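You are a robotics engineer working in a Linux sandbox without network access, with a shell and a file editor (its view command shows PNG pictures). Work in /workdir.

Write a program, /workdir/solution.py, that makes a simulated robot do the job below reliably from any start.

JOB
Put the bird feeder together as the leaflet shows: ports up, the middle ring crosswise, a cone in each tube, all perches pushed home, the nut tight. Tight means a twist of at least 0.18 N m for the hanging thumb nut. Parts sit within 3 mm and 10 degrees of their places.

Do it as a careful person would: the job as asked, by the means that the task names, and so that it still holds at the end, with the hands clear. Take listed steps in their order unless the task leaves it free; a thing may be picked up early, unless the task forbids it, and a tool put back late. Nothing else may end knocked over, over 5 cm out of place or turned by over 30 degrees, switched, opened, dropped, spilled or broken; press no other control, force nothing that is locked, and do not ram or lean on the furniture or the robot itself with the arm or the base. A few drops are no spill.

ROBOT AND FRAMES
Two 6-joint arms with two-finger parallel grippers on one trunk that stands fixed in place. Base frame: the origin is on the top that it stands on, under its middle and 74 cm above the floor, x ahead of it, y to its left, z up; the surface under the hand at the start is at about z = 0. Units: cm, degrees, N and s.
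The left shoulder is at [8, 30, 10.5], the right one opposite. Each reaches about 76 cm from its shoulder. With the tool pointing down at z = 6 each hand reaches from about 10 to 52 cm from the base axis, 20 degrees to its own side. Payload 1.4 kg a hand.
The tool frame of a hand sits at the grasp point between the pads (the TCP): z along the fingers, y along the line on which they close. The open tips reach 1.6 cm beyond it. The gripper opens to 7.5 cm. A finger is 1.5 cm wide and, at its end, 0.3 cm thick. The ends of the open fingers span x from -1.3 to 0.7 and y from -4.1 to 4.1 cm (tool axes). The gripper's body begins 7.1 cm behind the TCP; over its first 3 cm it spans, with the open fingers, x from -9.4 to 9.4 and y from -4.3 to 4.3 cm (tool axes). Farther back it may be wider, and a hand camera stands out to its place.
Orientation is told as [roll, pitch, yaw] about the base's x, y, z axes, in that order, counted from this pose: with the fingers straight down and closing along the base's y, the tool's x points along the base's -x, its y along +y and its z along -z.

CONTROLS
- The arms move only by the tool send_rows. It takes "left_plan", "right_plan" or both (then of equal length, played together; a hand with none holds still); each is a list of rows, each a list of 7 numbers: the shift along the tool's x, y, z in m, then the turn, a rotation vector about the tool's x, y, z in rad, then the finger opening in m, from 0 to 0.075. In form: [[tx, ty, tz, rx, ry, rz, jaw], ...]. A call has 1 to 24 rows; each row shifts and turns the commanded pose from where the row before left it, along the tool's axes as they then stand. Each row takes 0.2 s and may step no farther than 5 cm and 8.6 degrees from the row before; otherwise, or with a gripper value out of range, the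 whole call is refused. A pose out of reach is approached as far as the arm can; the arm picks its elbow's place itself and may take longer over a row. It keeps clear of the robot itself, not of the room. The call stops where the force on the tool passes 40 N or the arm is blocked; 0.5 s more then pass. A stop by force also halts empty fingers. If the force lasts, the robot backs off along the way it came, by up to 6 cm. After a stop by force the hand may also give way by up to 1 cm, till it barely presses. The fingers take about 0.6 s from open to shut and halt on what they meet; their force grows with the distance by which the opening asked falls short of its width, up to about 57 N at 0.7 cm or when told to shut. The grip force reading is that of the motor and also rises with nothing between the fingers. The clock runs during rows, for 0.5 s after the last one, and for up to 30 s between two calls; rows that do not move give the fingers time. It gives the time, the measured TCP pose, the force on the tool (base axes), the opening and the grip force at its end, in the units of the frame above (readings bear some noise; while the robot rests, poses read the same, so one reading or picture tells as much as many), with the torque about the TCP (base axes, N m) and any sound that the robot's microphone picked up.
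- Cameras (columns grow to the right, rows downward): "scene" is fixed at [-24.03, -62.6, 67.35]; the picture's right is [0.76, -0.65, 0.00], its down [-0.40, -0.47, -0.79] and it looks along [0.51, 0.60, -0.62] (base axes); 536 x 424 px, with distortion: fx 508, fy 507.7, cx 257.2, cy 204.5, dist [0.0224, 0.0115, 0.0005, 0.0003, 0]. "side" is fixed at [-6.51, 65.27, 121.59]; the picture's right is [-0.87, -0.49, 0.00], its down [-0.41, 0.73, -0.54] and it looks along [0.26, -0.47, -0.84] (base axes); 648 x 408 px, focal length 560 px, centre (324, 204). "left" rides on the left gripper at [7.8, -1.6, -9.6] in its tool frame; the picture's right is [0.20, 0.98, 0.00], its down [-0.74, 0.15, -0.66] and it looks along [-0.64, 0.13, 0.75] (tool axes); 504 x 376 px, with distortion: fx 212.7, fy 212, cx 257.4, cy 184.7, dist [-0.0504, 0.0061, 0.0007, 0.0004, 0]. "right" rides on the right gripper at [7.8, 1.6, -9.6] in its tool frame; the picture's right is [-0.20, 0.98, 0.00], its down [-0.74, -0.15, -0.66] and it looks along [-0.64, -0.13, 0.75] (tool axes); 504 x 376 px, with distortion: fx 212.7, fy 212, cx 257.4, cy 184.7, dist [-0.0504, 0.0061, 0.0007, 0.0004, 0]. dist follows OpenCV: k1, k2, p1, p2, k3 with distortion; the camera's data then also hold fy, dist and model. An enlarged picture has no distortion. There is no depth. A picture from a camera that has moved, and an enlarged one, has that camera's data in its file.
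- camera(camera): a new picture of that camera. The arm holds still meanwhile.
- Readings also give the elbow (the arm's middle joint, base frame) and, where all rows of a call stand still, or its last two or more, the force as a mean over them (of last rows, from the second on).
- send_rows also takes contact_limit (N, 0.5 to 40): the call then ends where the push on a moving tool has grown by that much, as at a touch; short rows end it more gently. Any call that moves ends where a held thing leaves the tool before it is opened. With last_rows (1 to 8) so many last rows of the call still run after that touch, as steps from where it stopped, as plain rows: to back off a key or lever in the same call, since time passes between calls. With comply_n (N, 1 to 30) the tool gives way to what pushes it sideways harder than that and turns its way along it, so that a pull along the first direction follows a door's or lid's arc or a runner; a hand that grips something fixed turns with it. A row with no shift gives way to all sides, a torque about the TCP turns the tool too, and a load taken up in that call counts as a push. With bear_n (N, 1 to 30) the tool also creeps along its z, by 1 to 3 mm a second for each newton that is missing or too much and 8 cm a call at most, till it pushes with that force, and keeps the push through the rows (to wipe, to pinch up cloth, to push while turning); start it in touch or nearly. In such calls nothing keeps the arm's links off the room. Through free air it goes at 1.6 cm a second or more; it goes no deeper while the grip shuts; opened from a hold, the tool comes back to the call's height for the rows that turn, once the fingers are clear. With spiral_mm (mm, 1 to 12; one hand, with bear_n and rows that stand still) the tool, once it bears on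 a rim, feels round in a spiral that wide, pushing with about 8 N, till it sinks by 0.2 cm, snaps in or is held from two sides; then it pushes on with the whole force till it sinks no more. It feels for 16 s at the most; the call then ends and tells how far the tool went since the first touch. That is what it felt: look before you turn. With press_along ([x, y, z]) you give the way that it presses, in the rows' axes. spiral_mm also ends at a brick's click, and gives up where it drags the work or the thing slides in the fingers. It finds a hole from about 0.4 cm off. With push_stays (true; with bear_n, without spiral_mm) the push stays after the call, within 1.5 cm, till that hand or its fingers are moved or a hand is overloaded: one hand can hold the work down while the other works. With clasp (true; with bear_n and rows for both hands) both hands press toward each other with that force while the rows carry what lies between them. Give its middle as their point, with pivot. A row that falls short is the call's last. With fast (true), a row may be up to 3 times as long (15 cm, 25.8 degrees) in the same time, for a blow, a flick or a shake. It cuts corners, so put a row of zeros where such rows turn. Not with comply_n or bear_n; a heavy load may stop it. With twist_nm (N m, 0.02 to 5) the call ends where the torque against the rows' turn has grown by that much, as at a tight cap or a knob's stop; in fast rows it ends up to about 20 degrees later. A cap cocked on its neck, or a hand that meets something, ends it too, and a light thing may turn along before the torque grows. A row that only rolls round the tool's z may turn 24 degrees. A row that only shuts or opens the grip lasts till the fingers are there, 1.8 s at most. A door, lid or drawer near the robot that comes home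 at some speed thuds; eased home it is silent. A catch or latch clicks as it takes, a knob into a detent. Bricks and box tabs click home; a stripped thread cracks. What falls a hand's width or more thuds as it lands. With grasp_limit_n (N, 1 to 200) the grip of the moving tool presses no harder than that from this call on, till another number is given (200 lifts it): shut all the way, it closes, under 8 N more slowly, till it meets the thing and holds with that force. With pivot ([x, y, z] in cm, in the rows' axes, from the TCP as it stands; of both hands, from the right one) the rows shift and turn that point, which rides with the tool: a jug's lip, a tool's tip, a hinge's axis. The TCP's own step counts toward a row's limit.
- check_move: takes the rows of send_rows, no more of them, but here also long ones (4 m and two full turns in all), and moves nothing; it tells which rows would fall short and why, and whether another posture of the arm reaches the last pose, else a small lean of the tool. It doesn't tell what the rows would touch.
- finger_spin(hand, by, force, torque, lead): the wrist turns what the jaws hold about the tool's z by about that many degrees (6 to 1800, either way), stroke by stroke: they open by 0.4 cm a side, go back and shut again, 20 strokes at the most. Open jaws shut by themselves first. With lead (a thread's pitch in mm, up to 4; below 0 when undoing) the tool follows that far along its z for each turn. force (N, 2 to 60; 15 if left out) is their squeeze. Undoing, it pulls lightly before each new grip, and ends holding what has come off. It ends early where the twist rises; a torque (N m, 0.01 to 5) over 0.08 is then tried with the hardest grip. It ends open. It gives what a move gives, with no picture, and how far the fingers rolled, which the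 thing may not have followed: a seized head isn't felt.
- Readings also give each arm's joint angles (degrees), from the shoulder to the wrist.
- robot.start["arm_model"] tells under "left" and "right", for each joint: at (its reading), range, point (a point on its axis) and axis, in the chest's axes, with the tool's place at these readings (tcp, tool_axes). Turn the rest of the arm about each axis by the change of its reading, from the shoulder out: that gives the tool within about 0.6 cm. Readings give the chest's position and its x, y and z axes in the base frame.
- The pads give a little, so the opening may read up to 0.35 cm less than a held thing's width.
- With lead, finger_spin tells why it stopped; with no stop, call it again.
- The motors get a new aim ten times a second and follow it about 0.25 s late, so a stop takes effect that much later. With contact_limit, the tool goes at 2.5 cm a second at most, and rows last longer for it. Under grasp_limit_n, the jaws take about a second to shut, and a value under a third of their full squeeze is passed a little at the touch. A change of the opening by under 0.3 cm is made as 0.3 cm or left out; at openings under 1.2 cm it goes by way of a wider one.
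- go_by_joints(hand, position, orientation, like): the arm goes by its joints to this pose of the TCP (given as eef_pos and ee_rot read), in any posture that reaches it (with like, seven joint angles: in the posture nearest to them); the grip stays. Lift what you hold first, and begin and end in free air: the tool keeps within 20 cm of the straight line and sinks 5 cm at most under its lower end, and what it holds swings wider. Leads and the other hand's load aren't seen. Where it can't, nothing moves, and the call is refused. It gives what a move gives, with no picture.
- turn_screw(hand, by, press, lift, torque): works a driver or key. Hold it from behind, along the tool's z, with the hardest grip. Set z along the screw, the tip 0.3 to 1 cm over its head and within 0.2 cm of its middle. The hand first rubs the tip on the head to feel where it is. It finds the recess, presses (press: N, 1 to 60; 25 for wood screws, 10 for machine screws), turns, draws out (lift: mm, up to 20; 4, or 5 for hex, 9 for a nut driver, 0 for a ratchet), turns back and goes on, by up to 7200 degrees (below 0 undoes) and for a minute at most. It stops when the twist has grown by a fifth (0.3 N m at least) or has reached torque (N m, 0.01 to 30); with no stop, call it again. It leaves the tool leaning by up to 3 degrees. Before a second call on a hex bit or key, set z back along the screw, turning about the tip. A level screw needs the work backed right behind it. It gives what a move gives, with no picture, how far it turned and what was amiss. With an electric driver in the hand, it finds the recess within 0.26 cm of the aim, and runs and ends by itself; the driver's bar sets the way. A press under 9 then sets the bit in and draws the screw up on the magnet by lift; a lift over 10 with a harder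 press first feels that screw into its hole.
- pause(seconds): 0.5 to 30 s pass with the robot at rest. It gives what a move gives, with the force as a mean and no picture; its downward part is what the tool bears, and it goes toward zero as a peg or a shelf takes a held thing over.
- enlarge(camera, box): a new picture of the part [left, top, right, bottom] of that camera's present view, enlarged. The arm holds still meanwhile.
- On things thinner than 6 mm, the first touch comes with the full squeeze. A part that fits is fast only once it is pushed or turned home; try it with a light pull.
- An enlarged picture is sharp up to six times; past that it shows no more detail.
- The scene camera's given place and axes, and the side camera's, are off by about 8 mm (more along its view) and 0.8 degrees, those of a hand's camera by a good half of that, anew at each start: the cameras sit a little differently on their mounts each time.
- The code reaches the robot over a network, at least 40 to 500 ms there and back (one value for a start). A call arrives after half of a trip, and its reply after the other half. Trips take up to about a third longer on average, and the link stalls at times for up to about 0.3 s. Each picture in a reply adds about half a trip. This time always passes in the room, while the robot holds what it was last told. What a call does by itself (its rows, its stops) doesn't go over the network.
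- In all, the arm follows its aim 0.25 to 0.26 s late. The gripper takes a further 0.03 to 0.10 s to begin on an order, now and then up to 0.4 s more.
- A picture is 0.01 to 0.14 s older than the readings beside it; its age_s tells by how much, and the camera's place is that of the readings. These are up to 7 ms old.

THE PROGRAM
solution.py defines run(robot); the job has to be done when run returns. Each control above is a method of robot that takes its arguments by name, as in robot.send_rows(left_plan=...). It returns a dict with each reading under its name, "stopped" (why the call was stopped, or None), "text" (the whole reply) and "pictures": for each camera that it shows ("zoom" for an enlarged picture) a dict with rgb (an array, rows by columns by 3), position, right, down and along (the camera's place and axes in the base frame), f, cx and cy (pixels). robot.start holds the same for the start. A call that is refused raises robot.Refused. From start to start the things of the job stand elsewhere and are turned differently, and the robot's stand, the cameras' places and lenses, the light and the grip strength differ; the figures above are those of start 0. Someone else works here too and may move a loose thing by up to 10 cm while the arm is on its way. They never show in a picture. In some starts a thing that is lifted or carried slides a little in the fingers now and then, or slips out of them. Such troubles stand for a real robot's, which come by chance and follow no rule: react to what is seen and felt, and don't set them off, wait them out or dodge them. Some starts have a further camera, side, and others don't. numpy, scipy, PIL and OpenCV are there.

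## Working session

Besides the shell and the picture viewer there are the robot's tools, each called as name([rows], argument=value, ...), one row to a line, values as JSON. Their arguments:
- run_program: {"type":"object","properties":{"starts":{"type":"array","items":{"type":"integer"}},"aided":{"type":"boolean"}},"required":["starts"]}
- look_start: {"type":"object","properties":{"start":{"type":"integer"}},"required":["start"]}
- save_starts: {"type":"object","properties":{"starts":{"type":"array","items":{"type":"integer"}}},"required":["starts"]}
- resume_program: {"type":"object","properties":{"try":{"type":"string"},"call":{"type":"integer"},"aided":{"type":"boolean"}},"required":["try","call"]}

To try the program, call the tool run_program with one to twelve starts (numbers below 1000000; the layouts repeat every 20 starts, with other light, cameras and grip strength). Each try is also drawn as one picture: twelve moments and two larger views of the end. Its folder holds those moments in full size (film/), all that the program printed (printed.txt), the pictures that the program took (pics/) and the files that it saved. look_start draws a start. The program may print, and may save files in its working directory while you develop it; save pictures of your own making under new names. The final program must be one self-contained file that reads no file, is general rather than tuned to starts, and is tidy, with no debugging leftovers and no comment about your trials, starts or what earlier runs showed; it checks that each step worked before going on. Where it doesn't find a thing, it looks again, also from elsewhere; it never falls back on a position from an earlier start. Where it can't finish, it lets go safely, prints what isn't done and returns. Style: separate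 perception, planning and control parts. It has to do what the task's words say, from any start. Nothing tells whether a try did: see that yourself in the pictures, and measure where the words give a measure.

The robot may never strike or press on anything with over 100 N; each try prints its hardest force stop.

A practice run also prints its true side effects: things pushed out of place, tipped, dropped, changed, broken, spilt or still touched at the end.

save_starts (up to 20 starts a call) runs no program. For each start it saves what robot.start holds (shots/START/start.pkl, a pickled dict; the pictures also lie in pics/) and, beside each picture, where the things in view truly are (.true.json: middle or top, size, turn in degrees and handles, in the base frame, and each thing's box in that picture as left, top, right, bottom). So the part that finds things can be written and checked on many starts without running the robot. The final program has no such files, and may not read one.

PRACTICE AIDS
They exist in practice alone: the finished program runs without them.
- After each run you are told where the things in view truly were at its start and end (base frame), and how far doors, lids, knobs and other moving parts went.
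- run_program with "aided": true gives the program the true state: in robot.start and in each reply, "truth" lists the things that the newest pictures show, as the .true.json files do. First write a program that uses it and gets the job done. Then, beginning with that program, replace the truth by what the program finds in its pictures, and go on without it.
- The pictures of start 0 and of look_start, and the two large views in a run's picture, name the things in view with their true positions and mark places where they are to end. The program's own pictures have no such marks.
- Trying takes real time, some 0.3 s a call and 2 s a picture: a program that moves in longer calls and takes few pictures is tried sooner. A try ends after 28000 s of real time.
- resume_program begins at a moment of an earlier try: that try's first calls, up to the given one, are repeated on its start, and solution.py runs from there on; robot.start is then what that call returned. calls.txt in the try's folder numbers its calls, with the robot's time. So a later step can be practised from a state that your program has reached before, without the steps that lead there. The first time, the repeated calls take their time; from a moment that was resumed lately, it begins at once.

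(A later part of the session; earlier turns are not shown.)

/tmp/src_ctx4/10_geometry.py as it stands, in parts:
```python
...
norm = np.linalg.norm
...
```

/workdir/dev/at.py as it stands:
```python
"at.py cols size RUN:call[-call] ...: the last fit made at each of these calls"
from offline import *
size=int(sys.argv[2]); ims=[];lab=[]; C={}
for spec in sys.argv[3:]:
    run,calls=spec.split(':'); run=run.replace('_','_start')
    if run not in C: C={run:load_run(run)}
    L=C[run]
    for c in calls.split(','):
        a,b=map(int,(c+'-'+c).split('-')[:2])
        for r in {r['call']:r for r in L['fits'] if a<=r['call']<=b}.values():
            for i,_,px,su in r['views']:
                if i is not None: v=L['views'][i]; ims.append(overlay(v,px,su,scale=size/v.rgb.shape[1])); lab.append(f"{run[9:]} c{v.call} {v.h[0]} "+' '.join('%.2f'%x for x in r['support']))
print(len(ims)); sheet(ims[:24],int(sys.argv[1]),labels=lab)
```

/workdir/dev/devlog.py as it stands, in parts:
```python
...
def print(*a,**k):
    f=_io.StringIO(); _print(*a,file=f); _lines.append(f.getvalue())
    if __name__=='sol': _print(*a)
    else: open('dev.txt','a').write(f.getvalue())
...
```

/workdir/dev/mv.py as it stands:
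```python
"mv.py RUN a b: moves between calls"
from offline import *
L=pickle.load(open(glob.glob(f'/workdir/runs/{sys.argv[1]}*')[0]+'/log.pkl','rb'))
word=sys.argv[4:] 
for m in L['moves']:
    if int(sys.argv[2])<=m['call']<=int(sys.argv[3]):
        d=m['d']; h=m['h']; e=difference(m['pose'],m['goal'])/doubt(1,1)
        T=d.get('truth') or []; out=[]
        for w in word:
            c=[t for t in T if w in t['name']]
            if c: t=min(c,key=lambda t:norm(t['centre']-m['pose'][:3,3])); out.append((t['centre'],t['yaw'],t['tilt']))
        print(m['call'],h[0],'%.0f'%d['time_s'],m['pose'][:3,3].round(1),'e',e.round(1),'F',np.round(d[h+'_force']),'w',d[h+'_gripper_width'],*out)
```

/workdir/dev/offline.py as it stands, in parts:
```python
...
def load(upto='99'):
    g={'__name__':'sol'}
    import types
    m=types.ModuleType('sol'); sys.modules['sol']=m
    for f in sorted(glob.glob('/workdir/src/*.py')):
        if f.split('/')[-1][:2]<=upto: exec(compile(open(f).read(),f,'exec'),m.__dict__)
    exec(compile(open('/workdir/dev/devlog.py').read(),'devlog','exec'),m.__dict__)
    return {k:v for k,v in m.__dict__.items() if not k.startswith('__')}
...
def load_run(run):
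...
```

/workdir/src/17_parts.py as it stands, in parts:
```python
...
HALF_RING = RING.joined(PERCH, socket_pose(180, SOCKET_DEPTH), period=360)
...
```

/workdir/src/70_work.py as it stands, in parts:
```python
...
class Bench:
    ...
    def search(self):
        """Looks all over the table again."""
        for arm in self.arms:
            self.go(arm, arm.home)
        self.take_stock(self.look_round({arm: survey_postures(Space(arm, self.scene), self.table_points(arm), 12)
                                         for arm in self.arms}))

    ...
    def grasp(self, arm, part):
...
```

View /workdir/dev/m.png

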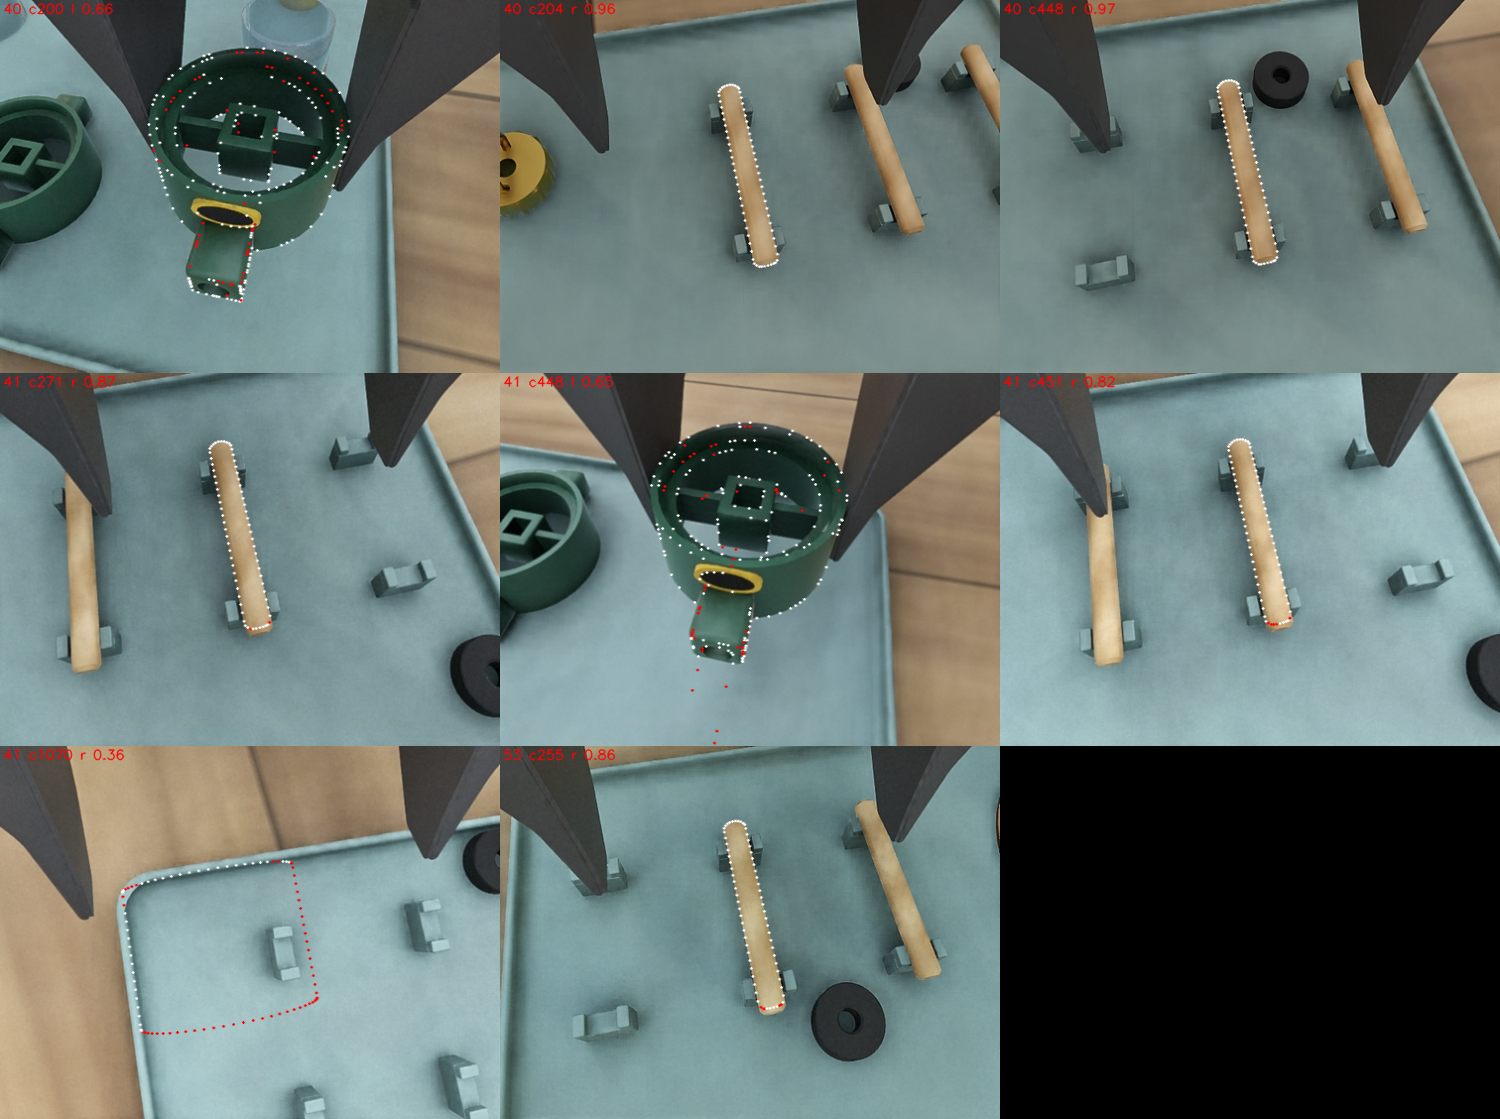

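```bash
cd /workdir
grep -n -B32 "didn't find its socket" runs/025_start53/dev.txt | grep -v climb | cut -c1-150 | head -110
```

```text
198-   stack [ 0.08 -0.25  0.1   0.15 -0.11 -0.03] 0.61
199-   stack [ 0.2  -0.03  0.23  0.3   0.37 -0.09] 0.58
200-   seated [ 0.05 -0.03  0.19] [0.71 0.38] 0 [0.56 0.65]
201-   TRUE [(' base', [31.4, 21.9, 12.4], -90.0, 0), (' tube', [31.5, 21.9, 6.5], 152.0, 0), (' cone', [31.4, 21.9, 5.7], -161.0, 0)]
202-== call 803 step5 t=1217 real 2193
203-   lying ring [ 0.04  0.03  0.06  0.03 -0.09  0.1 ] 0.60/0.42
204-   held ring [-0.11  0.07 -0.07  0.1  -0.02 -0.53] 0.60/0.40 5.65
205-   lying perch [ 0.09 -0.01  0.06  0.01 -0.   -0.01] 0.96/0.85
206-   held perch [-0.01 -0.03 -0.17 -0.18  1.33 -0.04] 0.88/0.46 0.67
208-   held ring [-0.03  0.01  0.07 -0.38 -0.23 -3.5 ] 0.58/0.63 5.62
209-      relate [-0.24 -0.24 -0.12] 1.04 [0.59 0.63] [ 0.01  0.05 -0.08  0.19  0.39  0.29]
210-   rel [0.11 0.54 1.99] [-2.26  0.43]
211-      relate [-0.36 -0.24 -0.24] 1.03 [0.63 0.65] [ 0.01  0.02 -0.02 -0.01  0.1   0.14]
212-   rel [0.08 0.55 1.96] [-2.92  0.27]
213-      relate [-0.24 -0.36 -0.12] 1.03 [0.62 0.62] [-0.01  0.02 -0.04  0.39  0.09  0.  ]
214-   rel [-0.11  0.67  0.05] [3.07 3.79]
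215-      relate [ 0.   -0.72 -0.36] 1.21 [0.62 0.6 ] [-0.02  0.   -0.    0.41 -0.14 -0.21]
216-   rel [-0.14  0.67  0.07] [2.27 1.08]
217-      relate [-0.12 -0.48 -0.12] 1.06 [0.63 0.61] [ 0.01 -0.02  0.01  0.28 -0.29 -0.31]
218-   rel [-0.23  0.66  0.05] [4.04 2.01]
219-      relate [ 0.   -0.72 -0.12] 1.22 [0.66 0.61] [ 0.    0.   -0.02  0.24 -0.02 -0.08]
220-   rel [-0.21  0.64  0.09] [2.87 1.43]
221-      relate [ 0.   -0.72 -0.12] 1.18 [0.72 0.62] [-0.   -0.03  0.01  0.13 -0.08 -0.13]
222-   rel [-0.22  0.58  0.57] [2.83 1.7 ]
223-      relate [ 0.   -0.72 -0.24] 1.17 [0.74 0.53] [ 0.   -0.01  0.    0.06 -0.14 -0.13]
224-   rel [-0.29  0.58  0.8 ] [-0.42  1.08]
225-      relate [-0.12 -0.72 -0.24] 1.18 [0.74 0.36] [ 0.    0.01 -0.01  0.15  0.06  0.04]
226-   rel [-0.24  0.45  0.97] [-1.71 -3.69]
227-      relate [-0.12 -0.72 -0.12] 1.14 [0.7  0.38] [-0.    0.   -0.01  0.27  0.15  0.11]
228-   rel [-0.27  0.47  0.96] [-0.35  0.04]
229:!! 890 a perch didn't find its socket
--
247-   held perch [-0.03 -0.02 -0.21 -0.33  1.56  0.09] 0.89/0.44 0.67
250-   held ring [-0.   -0.    0.02  0.22  0.48  0.14] 0.57/0.30 5.63
251-      relate [ 0.   -0.24  0.12] 1.01 [0.76 0.54] [-0.01 -0.01 -0.12 -0.66 -0.22  0.17]
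252-   rel [-0.38 -0.29  1.88] [-1.13 -0.02]
253-      relate [-0.12 -0.36  0.36] 1.13 [0.76 0.6 ] [-0.01 -0.02 -0.06 -0.12 -0.01  0.07]
254-   rel [-0.58 -0.41  1.05] [-2.46 -1.94]
255-      relate [-0.12 -0.36  0.36] 1.17 [0.68 0.6 ] [-0.01 -0.01  0.03  0.29 -0.26  0.02]
256-   rel [-0.68 -0.24  0.86] [-0.98 -0.8 ]
257-      relate [-0.12 -0.36  0.48] 1.22 [0.71 0.61] [-0.01  0.   -0.01 -0.16 -0.16  0.06]
258-   rel [-0.71 -0.16  0.81] [-1.11 -0.22]
259-      relate [-0.12 -0.48  0.48] 1.21 [0.68 0.55] [ 0.   -0.01  0.05  0.52  0.04 -0.05]
260-   rel [-0.68 -0.03  0.79] [0.54 1.  ]
261-      relate [-0.12 -0.48  0.6 ] 1.19 [0.66 0.59] [ 0.   -0.03  0.08  1.12 -0.12 -0.06]
262-   rel [-0.72 -0.09  0.78] [-0.05 -0.79]
263-      relate [-0.24 -0.36 -0.12] 1.1 [0.53 0.57] [ 0.   -0.01  0.07  0.68 -0.09 -0.05]
264-   rel [ 0.11 -0.06  0.86] [0.21 0.15]
265-      relate [-0.24 -0.48  0.  ] 1.11 [0.57 0.43] [ 0.    0.   -0.01  0.18  0.   -0.01]
266-   rel [ 0.02  0.34 -0.03] [1.08 0.72]
267-      relate [-0.24 -0.12  0.  ] 1.03 [0.68 0.42] [ 0.01 -0.02  0.09  1.34  0.48 -0.11]
268-   rel [ 0.08  0.25 -0.05] [3.42 2.99]
269-      relate [-0.24 -0.48  0.  ] 1.0 [0.55 0.46] [-0.   -0.    0.01  0.14 -0.03 -0.01]
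270-   rel [0.02 0.41 0.08] [-0.81 -2.73]
271-      relate [-0.24 -0.12  0.  ] 0.98 [0.58 0.51] [ 0.   -0.02  0.09  0.76 -0.51 -0.02]
272-   rel [0.14 0.25 0.1 ] [ 1.12 -1.03]
273-      relate [-0.24 -0.24 -0.12] 1.03 [0.65 0.43] [-0.    0.   -0.01  0.02  0.03 -0.01]
274-   rel [ 0.13  0.3  -0.05] [0.95 1.73]
275-      relate [-0.24  0.36  0.24] 1.04 [0.65 0.44] [-0.01 -0.    0.06  0.42 -0.34 -0.  ]
276-   rel [-0.08  0.21  0.02] [2.33 3.4 ]
277-      relate [-0.24 -0.12  0.  ] 1.04 [0.55 0.46] [-0.    0.   -0.03 -0.08 -0.02  0.02]
278-   rel [0.17 0.37 0.08] [-0.32 -1.74]
279:!! 1049 a perch didn't find its socket
--
327-  seek nut 0.55/0.53(38.3 -11.6 1.72)
328-  seek washer 0.73/0.82(28.9 -3.6 0.85) 0.50/0.88(32.6 -54.6 0.31) 0.42/0.46(23.7 -71.5 0.40)
329-  seek tube 0.49/1.00(42.4 49.5 2.34) 0.47/1.00(22.3 49.7 2.36) 0.23/1.00(20.6 5.1 2.01) 0.18/1.00(29.1 0.6 2.34)
330-  seek perch 0.76/0.12(16.7 -44.1 1.66) 0.64/0.23(56.3 37.2 0.33) 0.71/0.00(22.2 -72.9 0.35)
331-level [ 0.05 -0.02] -0.01 [-0.01 -0.1   0.05  0.03 -0.06 -0.17  0.07  0.13 -0.06 -0.02  0.03  0.03  0.07]
332-   lost ['perch']
333-   lying ring [-0.08  0.15  0.06  0.05 -0.09 -0.14] 0.64/0.45
334-   held ring [ 0.09  0.06 -0.03  0.06 -0.36 -0.28] 0.60/0.40 5.65
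335-   lying perch [ 0.11  0.97  0.1   0.01 -0.    0.1 ] 0.96/0.77
336-   held perch [-0.01 -0.02 -0.07 -0.02  0.73  0.17] 0.89/0.48 0.67
338-   held ring [ 0.    0.01 -0.   -0.07  0.13 -0.06] 0.61/0.53 5.62
339-      relate [-0.36 -0.24 -0.12] 0.85 [0.66 0.66] [-0.05  0.09  0.02  0.05 -0.03  0.25]
340-   rel [0.13 0.57 2.03] [-1.1  -0.95]
341-      relate [-0.6  -0.24 -0.12] 0.95 [0.66 0.66] [-0.02  0.02 -0.   -0.04  0.18  0.07]
342-   rel [0.44 0.53 2.02] [-2.51 -1.84]
343-      relate [-0.84 -0.24  0.  ] 1.0 [0.69 0.62] [-0.02  0.02 -0.    0.09  0.35 -0.07]
344-   rel [0.47 0.52 2.01] [-4.77 -0.56]
345-      relate [-0.48 -0.36 -0.24] 1.02 [0.66 0.61] [-0.03  0.    0.01  0.22  0.21  0.02]
346-   rel [-0.43  0.55  0.07] [-1.75  1.64]
347-      relate [ 0.   -0.12 -0.24] 0.87 [0.69 0.35] [ 0.03 -0.07 -0.01 -0.04  0.08 -0.5 ]
348-   rel [-0.36  0.54 -0.6 ] [0.38 4.09]
349-      relate [ 0.24  0.   -0.12] 0.91 [0.7  0.34] [ 0.02 -0.06 -0.01 -0.16  0.01 -0.55]
350-   rel [-0.2   0.3  -0.29] [0.77 1.96]
351-      relate [-0.12 -0.24  0.  ] 1.15 [0.81 0.66] [-0.01  0.04 -0.    0.02 -0.07  0.35]
352-   rel [-0.87 -1.39  1.45] [-1.45  2.71]
353-      relate [ 0.   -0.6  -0.12] 1.32 [0.75 0.64] [-0.    0.02  0.01 -0.1   0.01  0.01]
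354-   rel [-0.36 -0.75  0.85] [0.37 0.67]
355-      relate [ 0.12 -0.72 -0.24] 1.23 [0.74 0.64] [ 0.   -0.01  0.   -0.03 -0.08  0.29]
356-   rel [-0.4  -0.71  0.84] [-0.61 -0.07]
357-      relate [ 0.12 -0.72 -0.12] 1.22 [0.77 0.63] [ 0.01 -0.02 -0.02 -0.09 -0.05 -0.04]
358-   rel [-0.46 -0.57  0.86] [0.37 0.22]
359:!! 1561 a perch didn't find its socket
360-== call 1561 trouble t=2316 real 3759
361:!! GAVE UP a perch didn't find its socket
```

```bash
cd /workdir/dev && sed -n '207p;248,249p;337p' ../runs/025_start53/dev.txt; python3 mv.py 025_start53 836 880 | cut -c1-150; python3 - <<'E'
from offline import *
L=load_run('025_start53')
for m in L['moves']:
    if m['call'] in (846,847,848): print(m['d']['text'][-900:]); print()
E
```

```text
   climb meeting [ 0.43 -0.    0.58  0.37] [ 34.   3.   9. -66.  34. -81.  31.]
   climb meeting [-0.01 -0.01  0.75 -0.  ] [ 42. -12.  12.  48.  87. -73.   7.]
   climb sidestep [1.61 1.61 1.55 1.54] [ 0. -0. -0. -0.  0. -0.]
   climb meeting [ 0.16 -0.    0.55 -0.  ] [  47.   14.   13.  -64.   52. -106.  -51.]
836 r 1281 [25.  -5.8  9.6] e [0.1 0.1 0.  0.2 0.1 0.2] F [-0. -3. -1.] w 0.67
837 r 1282 [25.9  0.1  9.6] e [-0.   0.1  0.   0.   0.2  0.2] F [-1. -4. -1.] w 0.67
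838 r 1284 [23.9  3.4  7.2] e [ 0.   0.1  0.1 -0.2  0.   0.1] F [ 0. -2.  1.] w 0.67
839 r 1285 [24.   6.4  7.5] e [-0.  -0.2  0.  -0.4  0.2 -0.4] F [-0. -6. -2.] w 0.67
840 r 1286 [25.3  5.8  7.4] e [-0.3 -0.  -0.3 -0.1  1.3  0.3] F [-1.  3. -0.] w 0.67
841 r 1287 [25.3  5.8  7.4] e [-0.3 -0.1 -0.2 -0.5  1.   0.4] F [0. 4. 0.] w 0.67
842 r 1288 [25.4  5.8  7.4] e [-0.2 -0.1 -0.2 -0.3  1.   0.2] F [-2. -3. -2.] w 0.67
845 r 1290 [26.   5.5  7.2] e [-0.6 -0.2 -0.5 -0.9  2.3  0.6] F [-6. -5. -4.] w 0.67
846 r 1292 [26.1  5.6  7.3] e [-0.6 -0.2 -0.4 -0.9  2.2  0.7] F [-3.  2. -2.] w 0.67
847 r 1293 [26.1  5.6  7.3] e [-0.5 -0.2 -0.3 -0.9  1.9  0.7] F [-4. -3. -3.] w 0.67
850 r 1295 [26.9  5.6  7.2] e [-0.5  0.  -0.4 -0.3  2.8  0.7] F [-6. -1.  0.] w 0.67
851 r 1296 [27.5  5.4  7.6] e [ 0.2 -0.2  0.  -0.8  0.5  0.1] F [-3. -1.  0.] w 0.67
852 r 1297 [27.6  5.3  7.7] e [ 0.3 -0.2  0.1 -0.7  0.  -0.5] F [-1.  2.  0.] w 0.67
855 r 1300 [27.5  5.7  8.1] e [ 0.1 -0.7 -0.  -1.9  0.4 -0.7] F [-1.  0.  0.] w 0.67
856 r 1301 [27.4  5.8  8.1] e [-0.  -0.5 -0.  -1.7  0.4 -0.5] F [-4. -6. -2.] w 0.67
857 r 1302 [27.3  6.   8.1] e [-0.1 -0.4 -0.  -1.5  0.2 -0.4] F [-2. -2. -1.] w 0.67
860 r 1304 [27.1  6.3  8.5] e [ 0.1 -0.5  0.  -1.2 -0.2 -1.3] F [-2. -8. -4.] w 0.67
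861 r 1305 [27.1  6.4  8.5] e [ 0.1 -0.4  0.  -1.5 -0.2 -1.2] F [ -4. -11.  -4.] w 0.67
862 r 1306 [27.2  6.4  8.5] e [ 0.2 -0.4  0.  -1.5 -0.1 -1.3] F [-4. -7. -2.] w 0.67
865 r 1309 [27.1  6.8  8.8] e [ 0.1 -0.5 -0.1 -2.1 -0.5 -1.2] F [-2. -3. -1.] w 0.67
866 r 1310 [27.1  6.8  8.8] e [ 0.2 -0.5 -0.1 -1.9 -0.5 -1.1] F [-3. -7. -2.] w 0.67
867 r 1311 [27.   6.9  8.9] e [ 0.1 -0.4 -0.1 -1.7 -0.1 -1. ] F [-3. -9. -5.] w 0.67
870 r 1313 [26.8  7.5  9.3] e [-0.  -0.3  0.1 -1.2 -0.1 -1.2] F [-1. -3. -2.] w 0.67
871 r 1314 [26.8  7.5  9.3] e [-0.1 -0.3  0.  -1.1 -0.  -0.9] F [-2. -3.  0.] w 0.67
872 r 1315 [26.8  7.6  9.3] e [-0.1 -0.2  0.  -1.3 -0.1 -0.9] F [ -3. -10.  -2.] w 0.67
875 r 1317 [26.8  7.9  9.5] e [-0.2 -0.2 -0.1 -1.3  0.2 -0.9] F [ -4. -12.  -3.] w 0.67
876 r 1318 [26.8  7.9  9.5] e [-0.1 -0.2 -0.  -1.2  0.2 -0.8] F [-4. -8. -2.] w 0.67
877 r 1319 [26.9  8.   9.5] e [-0.1 -0.2 -0.1 -1.   0.2 -0.5] F [0. 1. 2.] w 0.67
880 r 1321 [27.1  8.3  9.4] e [-0.2 -0.2 -0.1 -1.1  0.7 -0.2] F [ -4. -11.  -3.] w 0.67
time_s: 1291.5
left_eef_pos: [35.65, 2.27, 8.32]
left_ee_rot: [-34.0, -10.4, -30.5]
left_force: [3.3, 0.0, -0.6]
left_wrist_torque: [0.03, 0.09, -0.11]
left_gripper_width: 5.62
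left_gripper_force: 50.0
left_joint angles: [29.9, 30.0, 0.0, 81.5, 58.5, 55.9, -0.7]
left_elbow: [19.2, 22.4, 33.41]
right_eef_pos: [26.49, 6.58, 7.71]
right_ee_rot: [-24.2, 11.9, 156.0]
right_force: [-3.3, 1.6, -2.4]
right_wrist_torque: [-0.05, 0.13, -0.03]
right_gripper_width: 0.67
right_gripper_force: 52.4
right_joint angles: [71.8, 13.5, 0.0, 108.2, 34.8, 103.2, -89.5]
right_elbow: [8.5, -22.18, 36.19]
right joints allow a turn about the tool's z of: [220.0, -20.0]
chest position: [-0.0, -0.01, 10.49]
chest axes: [[1.0, 0.0, 0.0], [0.0, 1.0, 0.0], [0.0, 0.0, 1.0]]

time_s: 1292.6
left_eef_pos: [35.68, 2.26, 8.33]
left_ee_rot: [-34.0, -10.5, -30.5]
left_force: [3.0, -0.2, -0.4]
left_wrist_torque: [0.07, 0.14, -0.16]
left_gripper_width: 5.62
left_gripper_force: 50.5
left_joint angles: [29.9, 30.0, 0.0, 81.5, 58.5, 55.9, -0.8]
left_elbow: [19.2, 22.4, 33.41]
right_eef_pos: [26.57, 6.6, 7.76]
right_ee_rot: [-24.3, 12.1, 156.0]
right_force: [-4.3, -3.4, -2.7]
right_wrist_torque: [-0.03, 0.08, 0.01]
right_gripper_width: 0.67
right_gripper_force: 51.6
right_joint angles: [71.8, 13.5, 0.0, 108.1, 34.7, 103.4, -89.6]
right_elbow: [8.5, -22.18, 36.19]
right joints allow a turn about the tool's z of: [220.0, -20.0]
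chest position: [-0.0, -0.01, 10.49]
chest axes: [[1.0, 0.0, 0.0], [0.0, 1.0, 0.0], [0.0, 0.0, 1.0]]
```

```bash
cd /workdir/dev && python3 at.py 4 420 025_53:838-862; cat offline.py
```

```text
8
import glob,pickle,sys,time
def load(upto='99'):
    g={'__name__':'sol'}
    import types
    m=types.ModuleType('sol'); sys.modules['sol']=m
    for f in sorted(glob.glob('/workdir/src/*.py')):
        if f.split('/')[-1][:2]<=upto: exec(compile(open(f).read(),f,'exec'),m.__dict__)
    exec(compile(open('/workdir/dev/devlog.py').read(),'devlog','exec'),m.__dict__)
    return {k:v for k,v in m.__dict__.items() if not k.startswith('__')}
globals().update(load())
np.set_printoptions(precision=2,suppress=True,linewidth=200)
class Obj: pass
def load_run(run):
    if '/' not in run: run=sorted(glob.glob(f'/workdir/runs/{run}*'))[0]
    L=pickle.load(open(run+'/log.pkl','rb')); V=[]
    for d in L['views']:
        v=View.__new__(View); v.__dict__.update(d); v.blinds=[]; v._ridges={}; V.append(v)
        if v.rgb.ndim<3: v.rgb=cv2.imdecode(v.rgb,1)
        for p,w in d.get('hands',[]): v.blinds+=hand_shapes(p,w)
    L['views']=V; A={}
    for d in L['arms']:
        a=Obj(); a.__dict__.update(d)
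        for k in('chain','motors'): c=Chain.__new__(Chain); c.__dict__.update(d[k]); setattr(a,k,c)
        A[a.name]=a
    L['arms']=A
    return L
def sheet(ims,cols,out='/workdir/dev/m.png',labels=None,flip=True):
    h=max(i.shape[0] for i in ims); w=max(i.shape[1] for i in ims); W=np.zeros((h*((len(ims)+cols-1)//cols),w*cols,3),np.uint8)
    for k,i in enumerate(ims):
        W[h*(k//cols):h*(k//cols)+i.shape[0],w*(k%cols):w*(k%cols)+i.shape[1]]=i[::-1,::-1] if flip else i
        if labels: cv2.putText(W,str(labels[k]),(w*(k%cols)+3,h*(k//cols)+13),0,.45,(255,0,0),1,cv2.LINE_AA)
    cv2.imwrite(out,W[...,::-1])

def overlay(view,px,su,scale=1,crop=None):
    im=view.rgb; o=np.zeros(2)
    if crop and len(px):
        c=(px.min(0)+px.max(0))/2; half=max((px.max(0)-px.min(0)).max()/2*1.15,20); o=c-half; scale=crop/(2*half)
        im=cv2.warpAffine(im,np.array([[scale,0,-o[0]*scale],[0,scale,-o[1]*scale]]),(crop,crop),flags=cv2.INTER_CUBIC)
    else: im=cv2.warpAffine(im,np.array([[scale,0,0],[0,scale,0.]]),(int(im.shape[1]*scale),int(im.shape[0]*scale)),flags=cv2.INTER_LINEAR)
    for p,s in zip((px-o)*scale,su): cv2.circle(im,tuple(int(x) for x in p*16),12,(255,255,255) if s>.4 else (255,0,0),-1,cv2.LINE_AA,4)
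    return im
def fit_images(rec,V,**k): return [overlay(V[i],px,su,**k) for i,_,px,su in rec['views']]
def rectify(v,T,a,b,ra,rb,o=np.zeros(3),s=50):
    A,B=np.meshgrid(np.arange(ra[0],ra[1],1/s),np.arange(rb[0],rb[1],1/s))
    im=read_pixels(v.rgb,v.project(transform(T,o+A[...,None]*a+B[...,None]*b))); im=np.uint8(255*(im/255.)**.6)
    for k in range(int(np.ceil(ra[0])),int(ra[1])+1):
        for m in range(int(np.ceil(rb[0])),int(rb[1])+1): cv2.circle(im,(int((k-ra[0])*s),int((m-rb[0])*s)),1,(255,0,0) if k and m else (0,255,0),-1)
        cv2.putText(im,str(k),(int((k-ra[0])*s),10),0,.35,(255,0,0),1)
    for m in range(int(np.ceil(rb[0])),int(rb[1])+1): cv2.putText(im,str(m),(0,int((m-rb[0])*s)),0,.35,(255,0,0),1)
    return im
def load_check(run,call):
    import io,zlib,base64
    L=pickle.load(open(glob.glob(f'/workdir/runs/{run}*')[0]+'/log.pkl','rb')); G=sys.modules['sol'].__dict__
    class U(pickle.Unpickler):
        def persistent_load(u,k): return None if k=='robot' else G[k]
    return U(io.BytesIO(zlib.decompress(base64.b64decode(L['checks'][call][1])))).load()
```

View /workdir/dev/m.png

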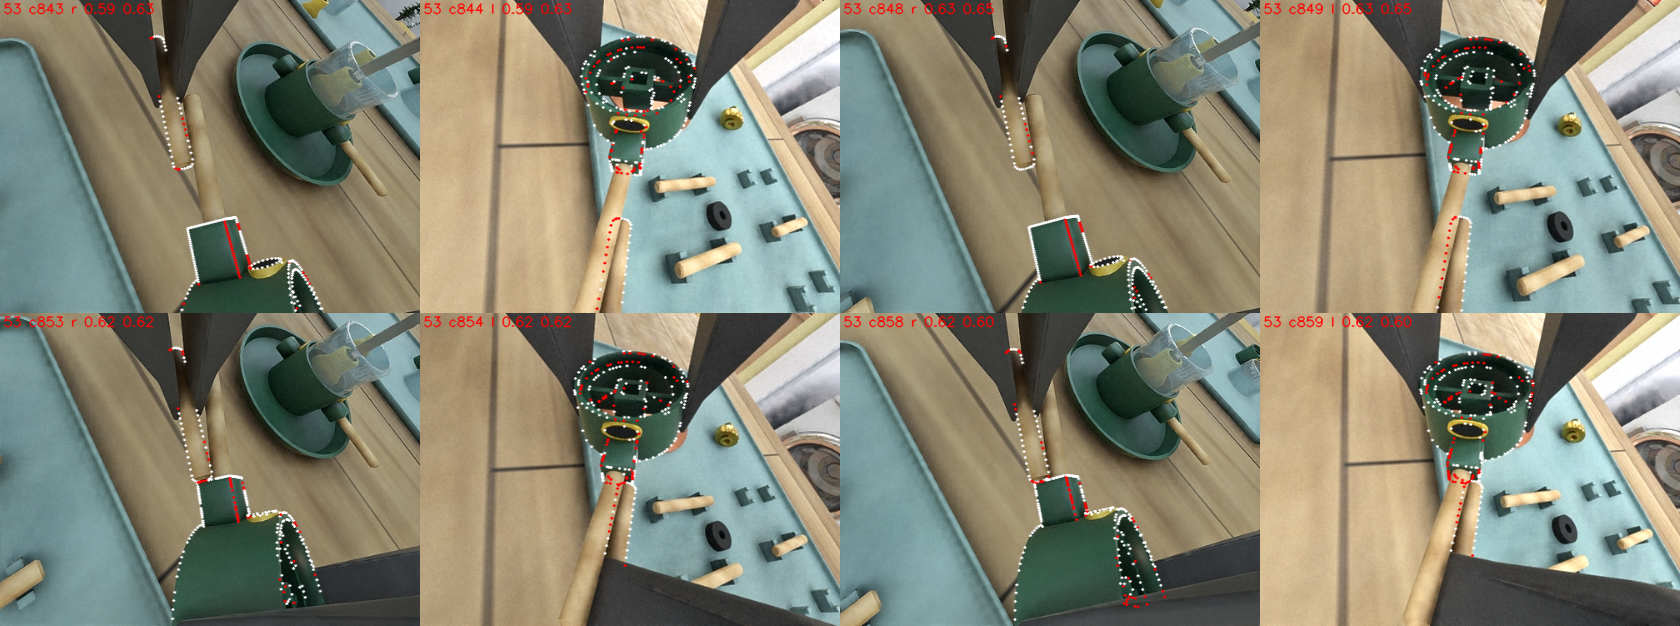

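```bash
cd /workdir && sed -n '41,110p' runs/025_start53/dev.txt | grep -v "climb\|relate\|rel \[" | cut -c1-170; echo; for s in 41 44; do echo "--- $s"; grep -n "seek ring\|^!!\|^==\|depth\|lost" runs/025_start$s/dev.txt | grep -v "trouble t=" | cut -c1-170; done
```

```text
!! 261 the fingers missed the perch
== call 261 trouble t=408 real 860
   held ring [ 0.02 -0.02 -0.01  0.28  0.09  0.04] 0.63/0.38 5.6
   stack [ 0.01  0.    0.14  0.18  0.31 -0.02] 0.64
   yaw [30.61 22.07  0.14] 0.64 [(-73, 0.47), (-3, 0.7), (-2, 0.7), (0, 0.74), (0, 0.74), (1, 0.74)]
  seek ring 0.53/0.79(22.6 60.0 1.91) 0.51/0.81(42.6 59.7 1.81) 0.52/0.46(46.4 16.9 1.49)
  seek roof 0.83/0.89(41.7 -6.0 1.96) 0.20/0.15(61.0 8.9 1.85)
  seek ring 0.54/0.89(42.6 59.7 1.81) 0.50/0.45(46.4 16.9 1.48)
  seek cone 0.74/0.50(22.2 42.3 1.45) 0.73/0.52(42.3 42.0 1.46) 0.73/0.50(32.3 42.2 1.36) 0.35/0.26(36.6 -16.6 1.71)
  seek perch 0.91/0.60(29.6 -17.2 2.06) 0.88/0.64(24.6 -16.9 2.12) 0.88/0.62(19.6 -16.6 2.09) 0.87/0.59(25.3 -4.4 2.09) 0.71/0.89(30.4 -59.2 1.52) 0.80/0.59(30.4 -4.7 2.0
  seek nut 0.60/0.41(36.6 -16.4 1.81)
  seek washer 0.73/0.85(27.5 -8.4 0.80) 0.12/0.29(43.4 -65.7 0.37) 0.12/0.25(42.3 -61.4 0.41)
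  seek tube 0.49/1.00(42.5 49.4 2.04) 0.45/1.00(32.4 49.6 1.99) 0.22/1.00(28.3 -4.8 2.52) 0.20/1.00(32.5 4.5 2.25) 0.20/1.00(37.3 4.2 1.84)
  seek tube 0.32/1.00(28.6 -3.9 2.90) 0.30/1.00(36.9 4.1 2.45) 0.28/1.00(27.9 4.2 2.80)
level [-0.26 -0.13] 0.1 [ 0.09  0.15 -0.11  0.13  0.13 -0.15 -0.05 -0.2   0.05  0.09  0.04  0.09 -0.18  0.13 -0.   -0.05 -0.15  0.02]
   lost []
   lying ring [-0.23  0.08  0.09  0.08 -0.03  0.5 ] 0.59/0.81
   held ring [ 0.01  0.06 -0.12  0.02 -0.52 -0.27] 0.61/0.84 5.65
   lying perch [-0.    0.01  0.05  0.01 -0.    0.09] 0.97/0.83
   held perch [ 0.02 -0.02 -0.09  0.22  0.86  0.35] 0.88/0.46 0.67
   held ring [-0.    0.    0.   -0.05 -0.05  0.09] 0.64/0.36 5.62
   depth 0.65 0.4 [ 0.01 -0.   -1.48]
   ways 14 0.87 left 0
   held ring [-0.02 -0.02  0.01  0.44 -0.12  0.45] 0.60/0.50 5.62
   ways 14 0.87 left 0
   handiest left 0.48 0
   lying ring [ 0.26 -0.05  0.16  0.13 -0.19  0.15] 0.66/0.51
   held ring [-0.1   0.07  0.06  0.6   0.41  0.54] 0.57/0.30 5.52
   stack [-0.21  0.09  0.3   0.1   0.22  0.03] 0.64
   held ring [ 0.06  0.03 -0.04 -0.5   0.77 -0.57] 0.55/0.40 5.52
   palm 1.4
   stack [ 0.14 -0.07  0.29  0.05  0.2   0.01] 0.51
   stack [ 0.38  0.    0.1   0.13 -0.27 -0.01] 0.60
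   stack [ 0.   -0.01  0.32  0.25  0.32  0.  ] 0.52
   seated [ 0.02 -0.01 -0.04] [-0.06 -0.06] 0 [0.56 0.71]
   TRUE [(' base', [31.1, 22.0, 12.4], -90.0, 0), (' ring', [31.1, 21.9, 3.5], -179.0, 0)]
== call 527 step3 t=861 real 1618
   ways 15 0.94 left -42
   handiest left 0.66 -42
   lying cone [ 0.12  0.16  0.24  0.03  0.04 -0.54] 0.86/0.60
   held cone [ 0.25  0.02 -0.3   0.21  4.79 -0.84] 0.73/0.45 1.81
   stack [ 0.27 -0.07  0.22  0.34  0.08  0.06] 0.62
   held cone [ 0.01 -0.02 -0.01  0.76  0.    0.43] 0.67/0.43 1.81
   palm 1.97

--- 41
9:  seek ring 0.54/0.85(23.1 31.2 1.48) 0.52/0.81(33.0 30.9 1.51) 0.49/0.79(43.0 31.0 1.66)
16:   lost []
17:== call 151 step1 t=187 real 439
24:== call 183 step2 t=251 real 517
42:   depth 0.58 0.43 [-0.05  0.02 -1.4 ]
45:!! 276 the fingers missed the perch
55:  seek ring 0.55/0.76(43.0 31.0 1.49) 0.50/0.73(33.1 31.1 1.71) 0.60/0.34(20.8 2.7 1.70)
57:  seek ring 0.56/0.80(33.0 31.1 1.70) 0.60/0.31(20.8 2.7 1.70) 0.16/0.18(33.5 66.0 1.52)
65:   lost []
70:!! 456 the fingers missed the perch
80:  seek ring 0.54/0.79(41.6 25.3 1.70) 0.52/0.76(33.0 31.1 1.82) 0.60/0.34(20.8 2.7 1.63)
82:  seek ring 0.55/0.85(33.0 31.0 1.81) 0.61/0.32(20.7 2.7 1.60)
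89:   lost []
96:!! 641 the left arm was stopped: stopped in row 5 (left hand): the held thing left the tool; the commanded pose is now the measured one
105:  seek ring 0.56/0.78(33.0 31.0 2.05) 0.57/0.32(20.6 2.6 1.72) 0.16/0.44(49.1 19.3 1.92)
107:  seek ring 0.55/0.34(20.7 2.6 1.70) 0.18/0.55(48.6 20.6 1.74)
113:  seek ring 0.18/0.55(48.6 20.6 1.74)
116:   lost ['ring']
128:   depth 0.63 0.28 [-0.06  0.02 -1.44]
154:== call 931 step3 t=1428 real 2454
164:!! 963 the cone and the rod aren't to be seen together
195:== call 1060 step4 t=1591 real 2691
200:!! 1076 the fingers missed the tube
209:  seek ring 0.58/0.36(20.7 2.6 1.61) 0.24/0.55(47.3 19.2 2.15)
215:  seek ring 
217:   lost ['ring']
244:!! 1312 the tube and the rod aren't to be seen together
275:!! 1392 the tube and the rod aren't to be seen together
319:!! 1506 the tube isn't on its seat
335:== call 1552 step5 t=2192 real 3410
353:!! 1622 a perch and its ring aren't to be seen together
390:!! 1776 a perch didn't find its socket
405:!! 1841 the perch isn't where it was
416:  seek ring 0.60/0.85(40.6 28.0 1.98) 0.19/0.63(46.9 19.6 2.07)
422:  seek ring 0.19/0.63(46.9 19.6 2.07)
424:   lost ['ring']
427:!! 2025 the left arm was stopped: stopped in row 4 (left hand): the held thing left the tool; the commanded pose is now the measured one
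436:  seek ring 0.53/0.83(40.6 27.9 2.05) 0.23/0.61(46.6 19.8 1.98)
442:  seek ring 0.23/0.61(46.6 19.8 1.98)
444:   lost ['ring']
458:   depth 0.64 0.34 [-0.05 -0.   -1.48]
484:!! 2346 a perch and its ring aren't to be seen together
529:!! 2520 a perch didn't find its socket
531:!! GAVE UP a perch didn't find its socket
--- 44
9:  seek ring 0.60/0.66(37.8 37.1 1.90) 0.58/0.66(27.8 37.0 1.83) 0.39/0.57(17.5 36.9 1.96) 0.19/0.13(29.3 73.7 1.49)
16:   lost []
17:== call 140 step1 t=136 real 371
24:== call 159 step2 t=184 real 451
38:   depth 0.62 0.35 [ 0.01  0.02 -1.48]
48:   depth 0.63 0.46 [-0.01  0.01 -1.48]
76:== call 349 step3 t=458 real 1066
98:== call 402 step4 t=511 real 1161
119:== call 456 step5 t=565 real 1264
131:   depth 0.65 0.43 [ 0.01 -0.   -1.44]
135:!! 526 no room to bring a perch to its ring
158:   depth 0.63 0.39 [-0.01 -0.   -1.44]
168:!! 677 the right arm was stopped: stopped in row 4 (right hand): the held thing left the tool; the commanded pose is now the measured one
176:  seek ring 0.58/0.68(17.7 37.0 1.84)
178:  seek ring 
184:  seek ring 
187:   lost ['ring']
195:!! 853 the right arm was stopped: out of reach
227:== call 951 step6 t=1199 real 2445
249:== call 1006 step7 t=1250 real 2530
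274:!! 1072 the tube and the rod aren't to be seen together
292:!! 1120 the tube and the rod aren't to be seen together
311:!! 1169 the tube and the rod aren't to be seen together
328:== call 1218 step8 t=1431 real 2819
330:  seek ring 
336:  seek ring 
338:   lost ['ring']
340:  seek ring 0.60/0.21(34.9 3.2 1.55)
346:  seek ring 0.60/0.21(34.9 3.2 1.55)
348:   lost ['ring']
350:  seek ring 0.41/0.22(34.9 3.3 1.58)
356:  seek ring 0.41/0.22(34.9 3.3 1.58)
358:   lost ['ring']
359:!! 1612 no ring to be found
368:  seek ring 
374:  seek ring 
376:   lost ['ring']
378:  seek ring 0.60/0.23(34.9 3.2 1.60)
384:  seek ring 0.60/0.23(34.9 3.2 1.60)
386:   lost ['ring']
388:  seek ring 
394:  seek ring 
396:   lost ['ring']
397:!! 2029 no ring to be found
406:  seek ring 
412:  seek ring 
414:   lost ['ring']
416:  seek ring 0.21/0.41(42.1 75.1 1.50)
422:  seek ring 0.21/0.41(42.1 75.1 1.50)
424:   lost ['ring']
426:  seek ring 0.27/0.20(35.5 3.0 1.54)
432:  seek ring 0.27/0.20(35.5 3.0 1.54)
434:   lost ['ring']
435:!! 2462 no ring to be found
444:  seek ring 
450:  seek ring 
453:   lost ['ring', 'perch']
455:  seek ring 
461:  seek ring 
463:   lost ['ring']
465:  seek ring 
471:  seek ring 
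473:   lost ['ring']
474:!! 2905 no ring to be found
483:  seek ring 
489:  seek ring 
491:   lost ['ring']
493:  seek ring 0.20/0.25(34.3 74.9 1.41)
499:  seek ring 0.20/0.25(34.3 74.9 1.41)
501:   lost ['ring']
503:  seek ring 
509:  seek ring 
511:   lost ['ring']
512:!! 3316 no ring to be found
521:  seek ring 
527:  seek ring 
529:   lost ['ring']
531:  seek ring 0.59/0.26(34.9 3.2 1.58)
538:   lost []
577:!! 3766 a perch didn't find its socket
579:!! GAVE UP a perch didn't find its socket
```

```bash
cd /workdir
grep -l "held thing left" runs/*/dev.txt runs/*/printed.txt 2>/dev/null; cd dev; cat > slips.py <<'E'
from offline import *
import re
for f in sorted(glob.glob('/workdir/runs/%s*/log.pkl'%sys.argv[1])):
    L=pickle.load(open(f,'rb')); M=L['moves']
    for k,m in enumerate(M):
        if 'held thing left' in (m['d'].get('stopped') or ''):
            h=re.search(r'\((\w+) hand',m['d']['stopped']).group(1); p=np.array(m['d'][h+'_eef_pos'])
            j=k
            while j and not ('grasp_limit_n' in M[j]['opt'] and M[j]['h']==h): j-=1
            print(f.split('/')[-2],m['call'],h,p,'t',m['d']['time_s'],'grasp at',M[j]['call'],M[j]['d']['time_s'],M[j]['opt'],M[j]['d'][h+'_gripper_width'])
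            for n in (k-1,k,k+3):
                if n<len(M):
                    T=M[n]['d'].get('truth') or []
                    T=sorted(T,key=lambda t:norm((t['centre']-p)[:2]))[:2]
                    print('    ',M[n]['call'],[(t['name'][-6:],t['centre'],t['tilt']) for t in T])
E
python3 slips.py 02; python3 slips.py 019
```

```text
runs/019_start3/dev.txt
runs/025_start41/dev.txt
runs/025_start44/dev.txt
runs/025_start50/dev.txt
runs/025_start53/dev.txt
runs/019_start3/printed.txt
runs/025_start41/printed.txt
runs/025_start53/printed.txt
025_start41 640 left [45.58 16.99  8.57] t 999.1 grasp at 639 988.3 {'grasp_limit_n': 200} 5.63
     639 [('d tube', [43.6, 18.7, 2.3], 0), ('d cone', [42.7, 12.6, 1.7], 0)]
     640 [('d tube', [43.3, 16.9, 2.3], 0), ('t ring', [47.0, 18.8, 3.6], 51)]
     643 [('d tube', [43.3, 16.9, 2.3], 0), ('t ring', [47.0, 18.8, 3.6], 51)]
025_start41 2023 left [40.44 26.98  6.87] t 2830.4 grasp at 2022 2828.5 {'grasp_limit_n': 25} 5.66
     2022 [('t ring', [40.6, 27.3, 1.9], 0), (' perch', [39.8, 33.4, 1.5], 82)]
     2023 [('t ring', [40.7, 27.3, 1.9], 0), (' perch', [40.1, 33.4, 1.5], 82)]
     2026 [('t ring', [40.7, 27.3, 1.9], 0), (' perch', [40.1, 33.4, 1.5], 82)]
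025_start41 2521 right [30.71 13.74 39.32] t 3480.0 grasp at 2422 3369.9 {'grasp_limit_n': 200} 0.68
     2520 [('d cone', [32.7, 12.9, 1.7], 0), (' perch', [28.6, 14.5, 21.0], 63)]
     2521 [('d cone', [32.7, 12.9, 1.7], 0), (' perch', [27.9, 12.4, 21.3], 87)]
     2524 [('d cone', [32.7, 12.9, 1.7], 0), ('d tube', [32.9, 20.3, 2.3], 0)]
025_start44 676 right [36.35  4.52 17.18] t 874.5 grasp at 672 865.2 {'grasp_limit_n': 25} 5.62
     673 [('t ring', [35.2, 6.2, 5.7], 1), (' perch', [39.7, 2.2, 5.2], 102)]
     676 [('t ring', [35.0, 2.6, 1.5], 0), (' perch', [40.9, 1.0, 0.8], 102)]
     679 [('t ring', [35.0, 2.6, 1.5], 0), (' perch', [40.9, 1.0, 0.8], 102)]
025_start50 499 left [39.53 34.31  6.99] t 623.1 grasp at 498 621.1 {'grasp_limit_n': 25} 5.66
     498 [('t ring', [39.5, 34.7, 1.9], 0), ('d tube', [29.5, 24.5, 2.3], 0)]
     499 [('t ring', [42.3, 34.6, 1.9], 0), ('d tube', [29.5, 24.5, 2.3], 0)]
     502 [('t ring', [42.3, 34.6, 1.9], 0), ('d tube', [29.5, 24.5, 2.3], 0)]
025_start53 1117 left [46.69 16.78  6.45] t 1692.4 grasp at 1116 1690.1 {'grasp_limit_n': 25} 5.65
     1116 [('t ring', [47.0, 17.1, 1.5], 0), (' perch', [47.3, 23.2, 1.1], 112)]
     1117 [('t ring', [46.7, 17.0, 1.5], 0), (' perch', [47.0, 23.1, 1.0], 111)]
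     1120 [('t ring', [46.7, 17.0, 1.5], 0), (' perch', [47.0, 23.1, 1.0], 111)]
019_start3 806 left [43.25  0.45  6.61] t 1185.0 grasp at 805 1182.0 {'grasp_limit_n': 25} 5.66
     805 [('t ring', [43.3, 0.5, 1.6], 0), (' perch', [44.3, -5.5, 1.0], 73)]
     806 [('t ring', [43.8, 1.7, 1.5], 0), (' perch', [46.2, -3.9, 0.9], 73)]
     811 [('t ring', [43.8, 1.7, 1.5], 0), (' perch', [46.2, -3.9, 0.9], 73)]
```

```bash
cd /workdir
sed -n '/call 1447/,/call 1790/p' runs/025_start49/dev.txt | grep -v "climb\|relate" | cut -c1-130 | head -70; cd dev; python3 at.py 5 360 025_49:1600-1700
```

```text
== call 1447 step11 t=1947 real 3627
   ways 66 1.0 left -60
   handiest right 1.0 42
   lying roof [-0.32 -0.01  0.02  0.05  0.11  0.83] 0.81/0.59
   held roof [-0.02 -0.1  -0.07 -0.29 -0.12 -0.45] 0.59/0.45 2.33
   stack [-0.15  0.58 -0.43  0.27 -0.13 -0.05] 0.56
   held roof [-0.01 -0.01  0.02 -0.33 -0.17 -0.36] 0.64/0.53 2.33
   palm -1.18
   rel [-0.4   0.26 25.45] [0.7  0.57]
!! 1479 the roof and the rod aren't to be seen together
== call 1479 trouble t=1985 real 3676
   held roof [-0.01 -0.   -0.    0.11 -0.22 -0.19] 0.61/0.41 2.33
   stack [ 0.07 -0.35  0.05 -0.17  0.05 -0.06] 0.57
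   yaw [28.85 -9.94  0.05] 0.57 []
   ways 66 1.0 left -60
   handiest left 1.0 -60
   lying roof [ 0.53  0.02  0.09  0.13 -0.08  0.65] 0.80/0.60
   held roof [ 0.03  0.04 -0.1  -0.06  0.3  -0.15] 0.61/0.37 2.29
   stack [-0.02 -0.13 -0.07 -0.1   0.2  -0.08] 0.56
   held roof [ 0.06 -0.    0.03 -0.05 -0.81 -0.17] 0.61/0.38 2.29
   palm -1.32
   rel [-0.1  -0.36 25.84] [ 0.25 -0.37]
   rel [-1.05 -0.28 25.08] [ 0.46 -0.84]
   rel [ 0.78  0.4  25.39] [0.17 0.09]
   rel [-0.08  0.   25.12] [ 0.32 -0.22]
   rel [-0.08 -0.13 22.02] [0.28 0.04]
   rel [ 0.78  0.29 19.08] [ 0.14 -0.23]
   stack [-0.01 -0.04 -0.09 -0.14  0.2   0.04] 0.55
   stack [ 0.06  0.39 -0.02 -0.   -0.14 -0.05] 0.39
   stack [ 0.01  0.   -0.14 -0.41  0.43  0.19] 0.47
   seated [ 0.09 -0.06  0.8 ] [-0.62 -0.42] 0 [0.65 0.55]
   TRUE [(' base', [28.5, -10.4, 12.4], -90.0, 0), (' tube', [28.6, -10.4, 17.5], -88.0, 1), (' cone', [28.5, -10.4, 16.9], -166.0
== call 1594 step12 t=2112 real 3888
   ways 39 1.0 left -60
   handiest right 0.57 42
   lying washer [-0.38  0.13  0.21 -0.15 -0.05  4.66] 0.81/0.93
   held washer [ 0.29 -0.04 -0.18 -0.91  7.64  1.9 ] 0.43/0.94 2.04
   stack [-0.06  0.24  0.04  0.01 -0.15 -0.03] 0.45
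   held washer [ 0.12 -0.   -0.5   0.21  0.89 -0.55] 0.35/0.95 2.04
!! 1616 the washer doesn't sit in the fingers
== call 1616 trouble t=2142 real 3928
   held washer [ 0.16  0.03 -0.23 -0.33  0.43  0.54] 0.50/0.94 2.04
   stack [ 0.1  -0.17 -0.01 -0.2   0.03 -0.13] 0.46
   yaw [ 28.87 -10.03  -0.01] 0.46 []
   ways 39 1.0 left -60
   handiest right 0.57 42
   lying washer [ 0.17 -0.53  0.14 -0.16 -0.07  2.48] 0.77/0.94
   held washer [ 0.28 -0.02 -0.46 -0.02 -0.6   0.08] 0.58/0.94 2.04
   stack [-0.15  0.25  0.02 -0.22  0.12 -0.08] 0.52
   held washer [ 0.1  -0.02 -0.14 -0.38  0.97  0.12] 0.60/0.96 2.02
   palm -2.11
   rel [-1.25 -0.52 25.57] [0.18 0.04]
!! 1696 the washer and the rod aren't to be seen together
== call 1696 trouble t=2251 real 4070
   held washer [-0.01 -0.   -0.01 -0.41 -0.13 -0.27] 0.59/0.95 2.02
   stack [ 0.25 -0.15 -0.13 -0.03  0.22 -0.29] 0.45
   yaw [28.97 -9.94 -0.13] 0.45 []
   ways 40 1.0 left -60
   handiest right 0.57 42
   lying washer [ 0.97  0.4   0.12  0.08 -0.06  1.43] 0.79/0.96
   held washer [ 0.3  -0.05  0.09 -0.76 15.59  2.52] 0.52/0.58 2.02
   stack [-0.04  0.3  -0.17 -0.25 -0.04  0.  ] 0.48
   held washer [ -0.4   -0.05   0.14   0.43 -15.09  -2.7 ] 0.48/0.98 2.02
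   palm -1.22
!! 1773 the washer and the rod aren't to be seen together
== call 1773 trouble t=2354 real 4199
   held washer [ 0.44  0.01 -0.27  0.   12.15  0.06] 0.61/0.58 2.02
   [1782] right stopped in row 5 (right hand): the force on the tool passed its limit at 61 N (the readings are from after the sto
!! 1782 the right arm was stopped: stopped in row 5 (right hand): the force on the tool passed its limit at 61 N (the readings are
== call 1782 trouble t=2370 real 4222
16
```

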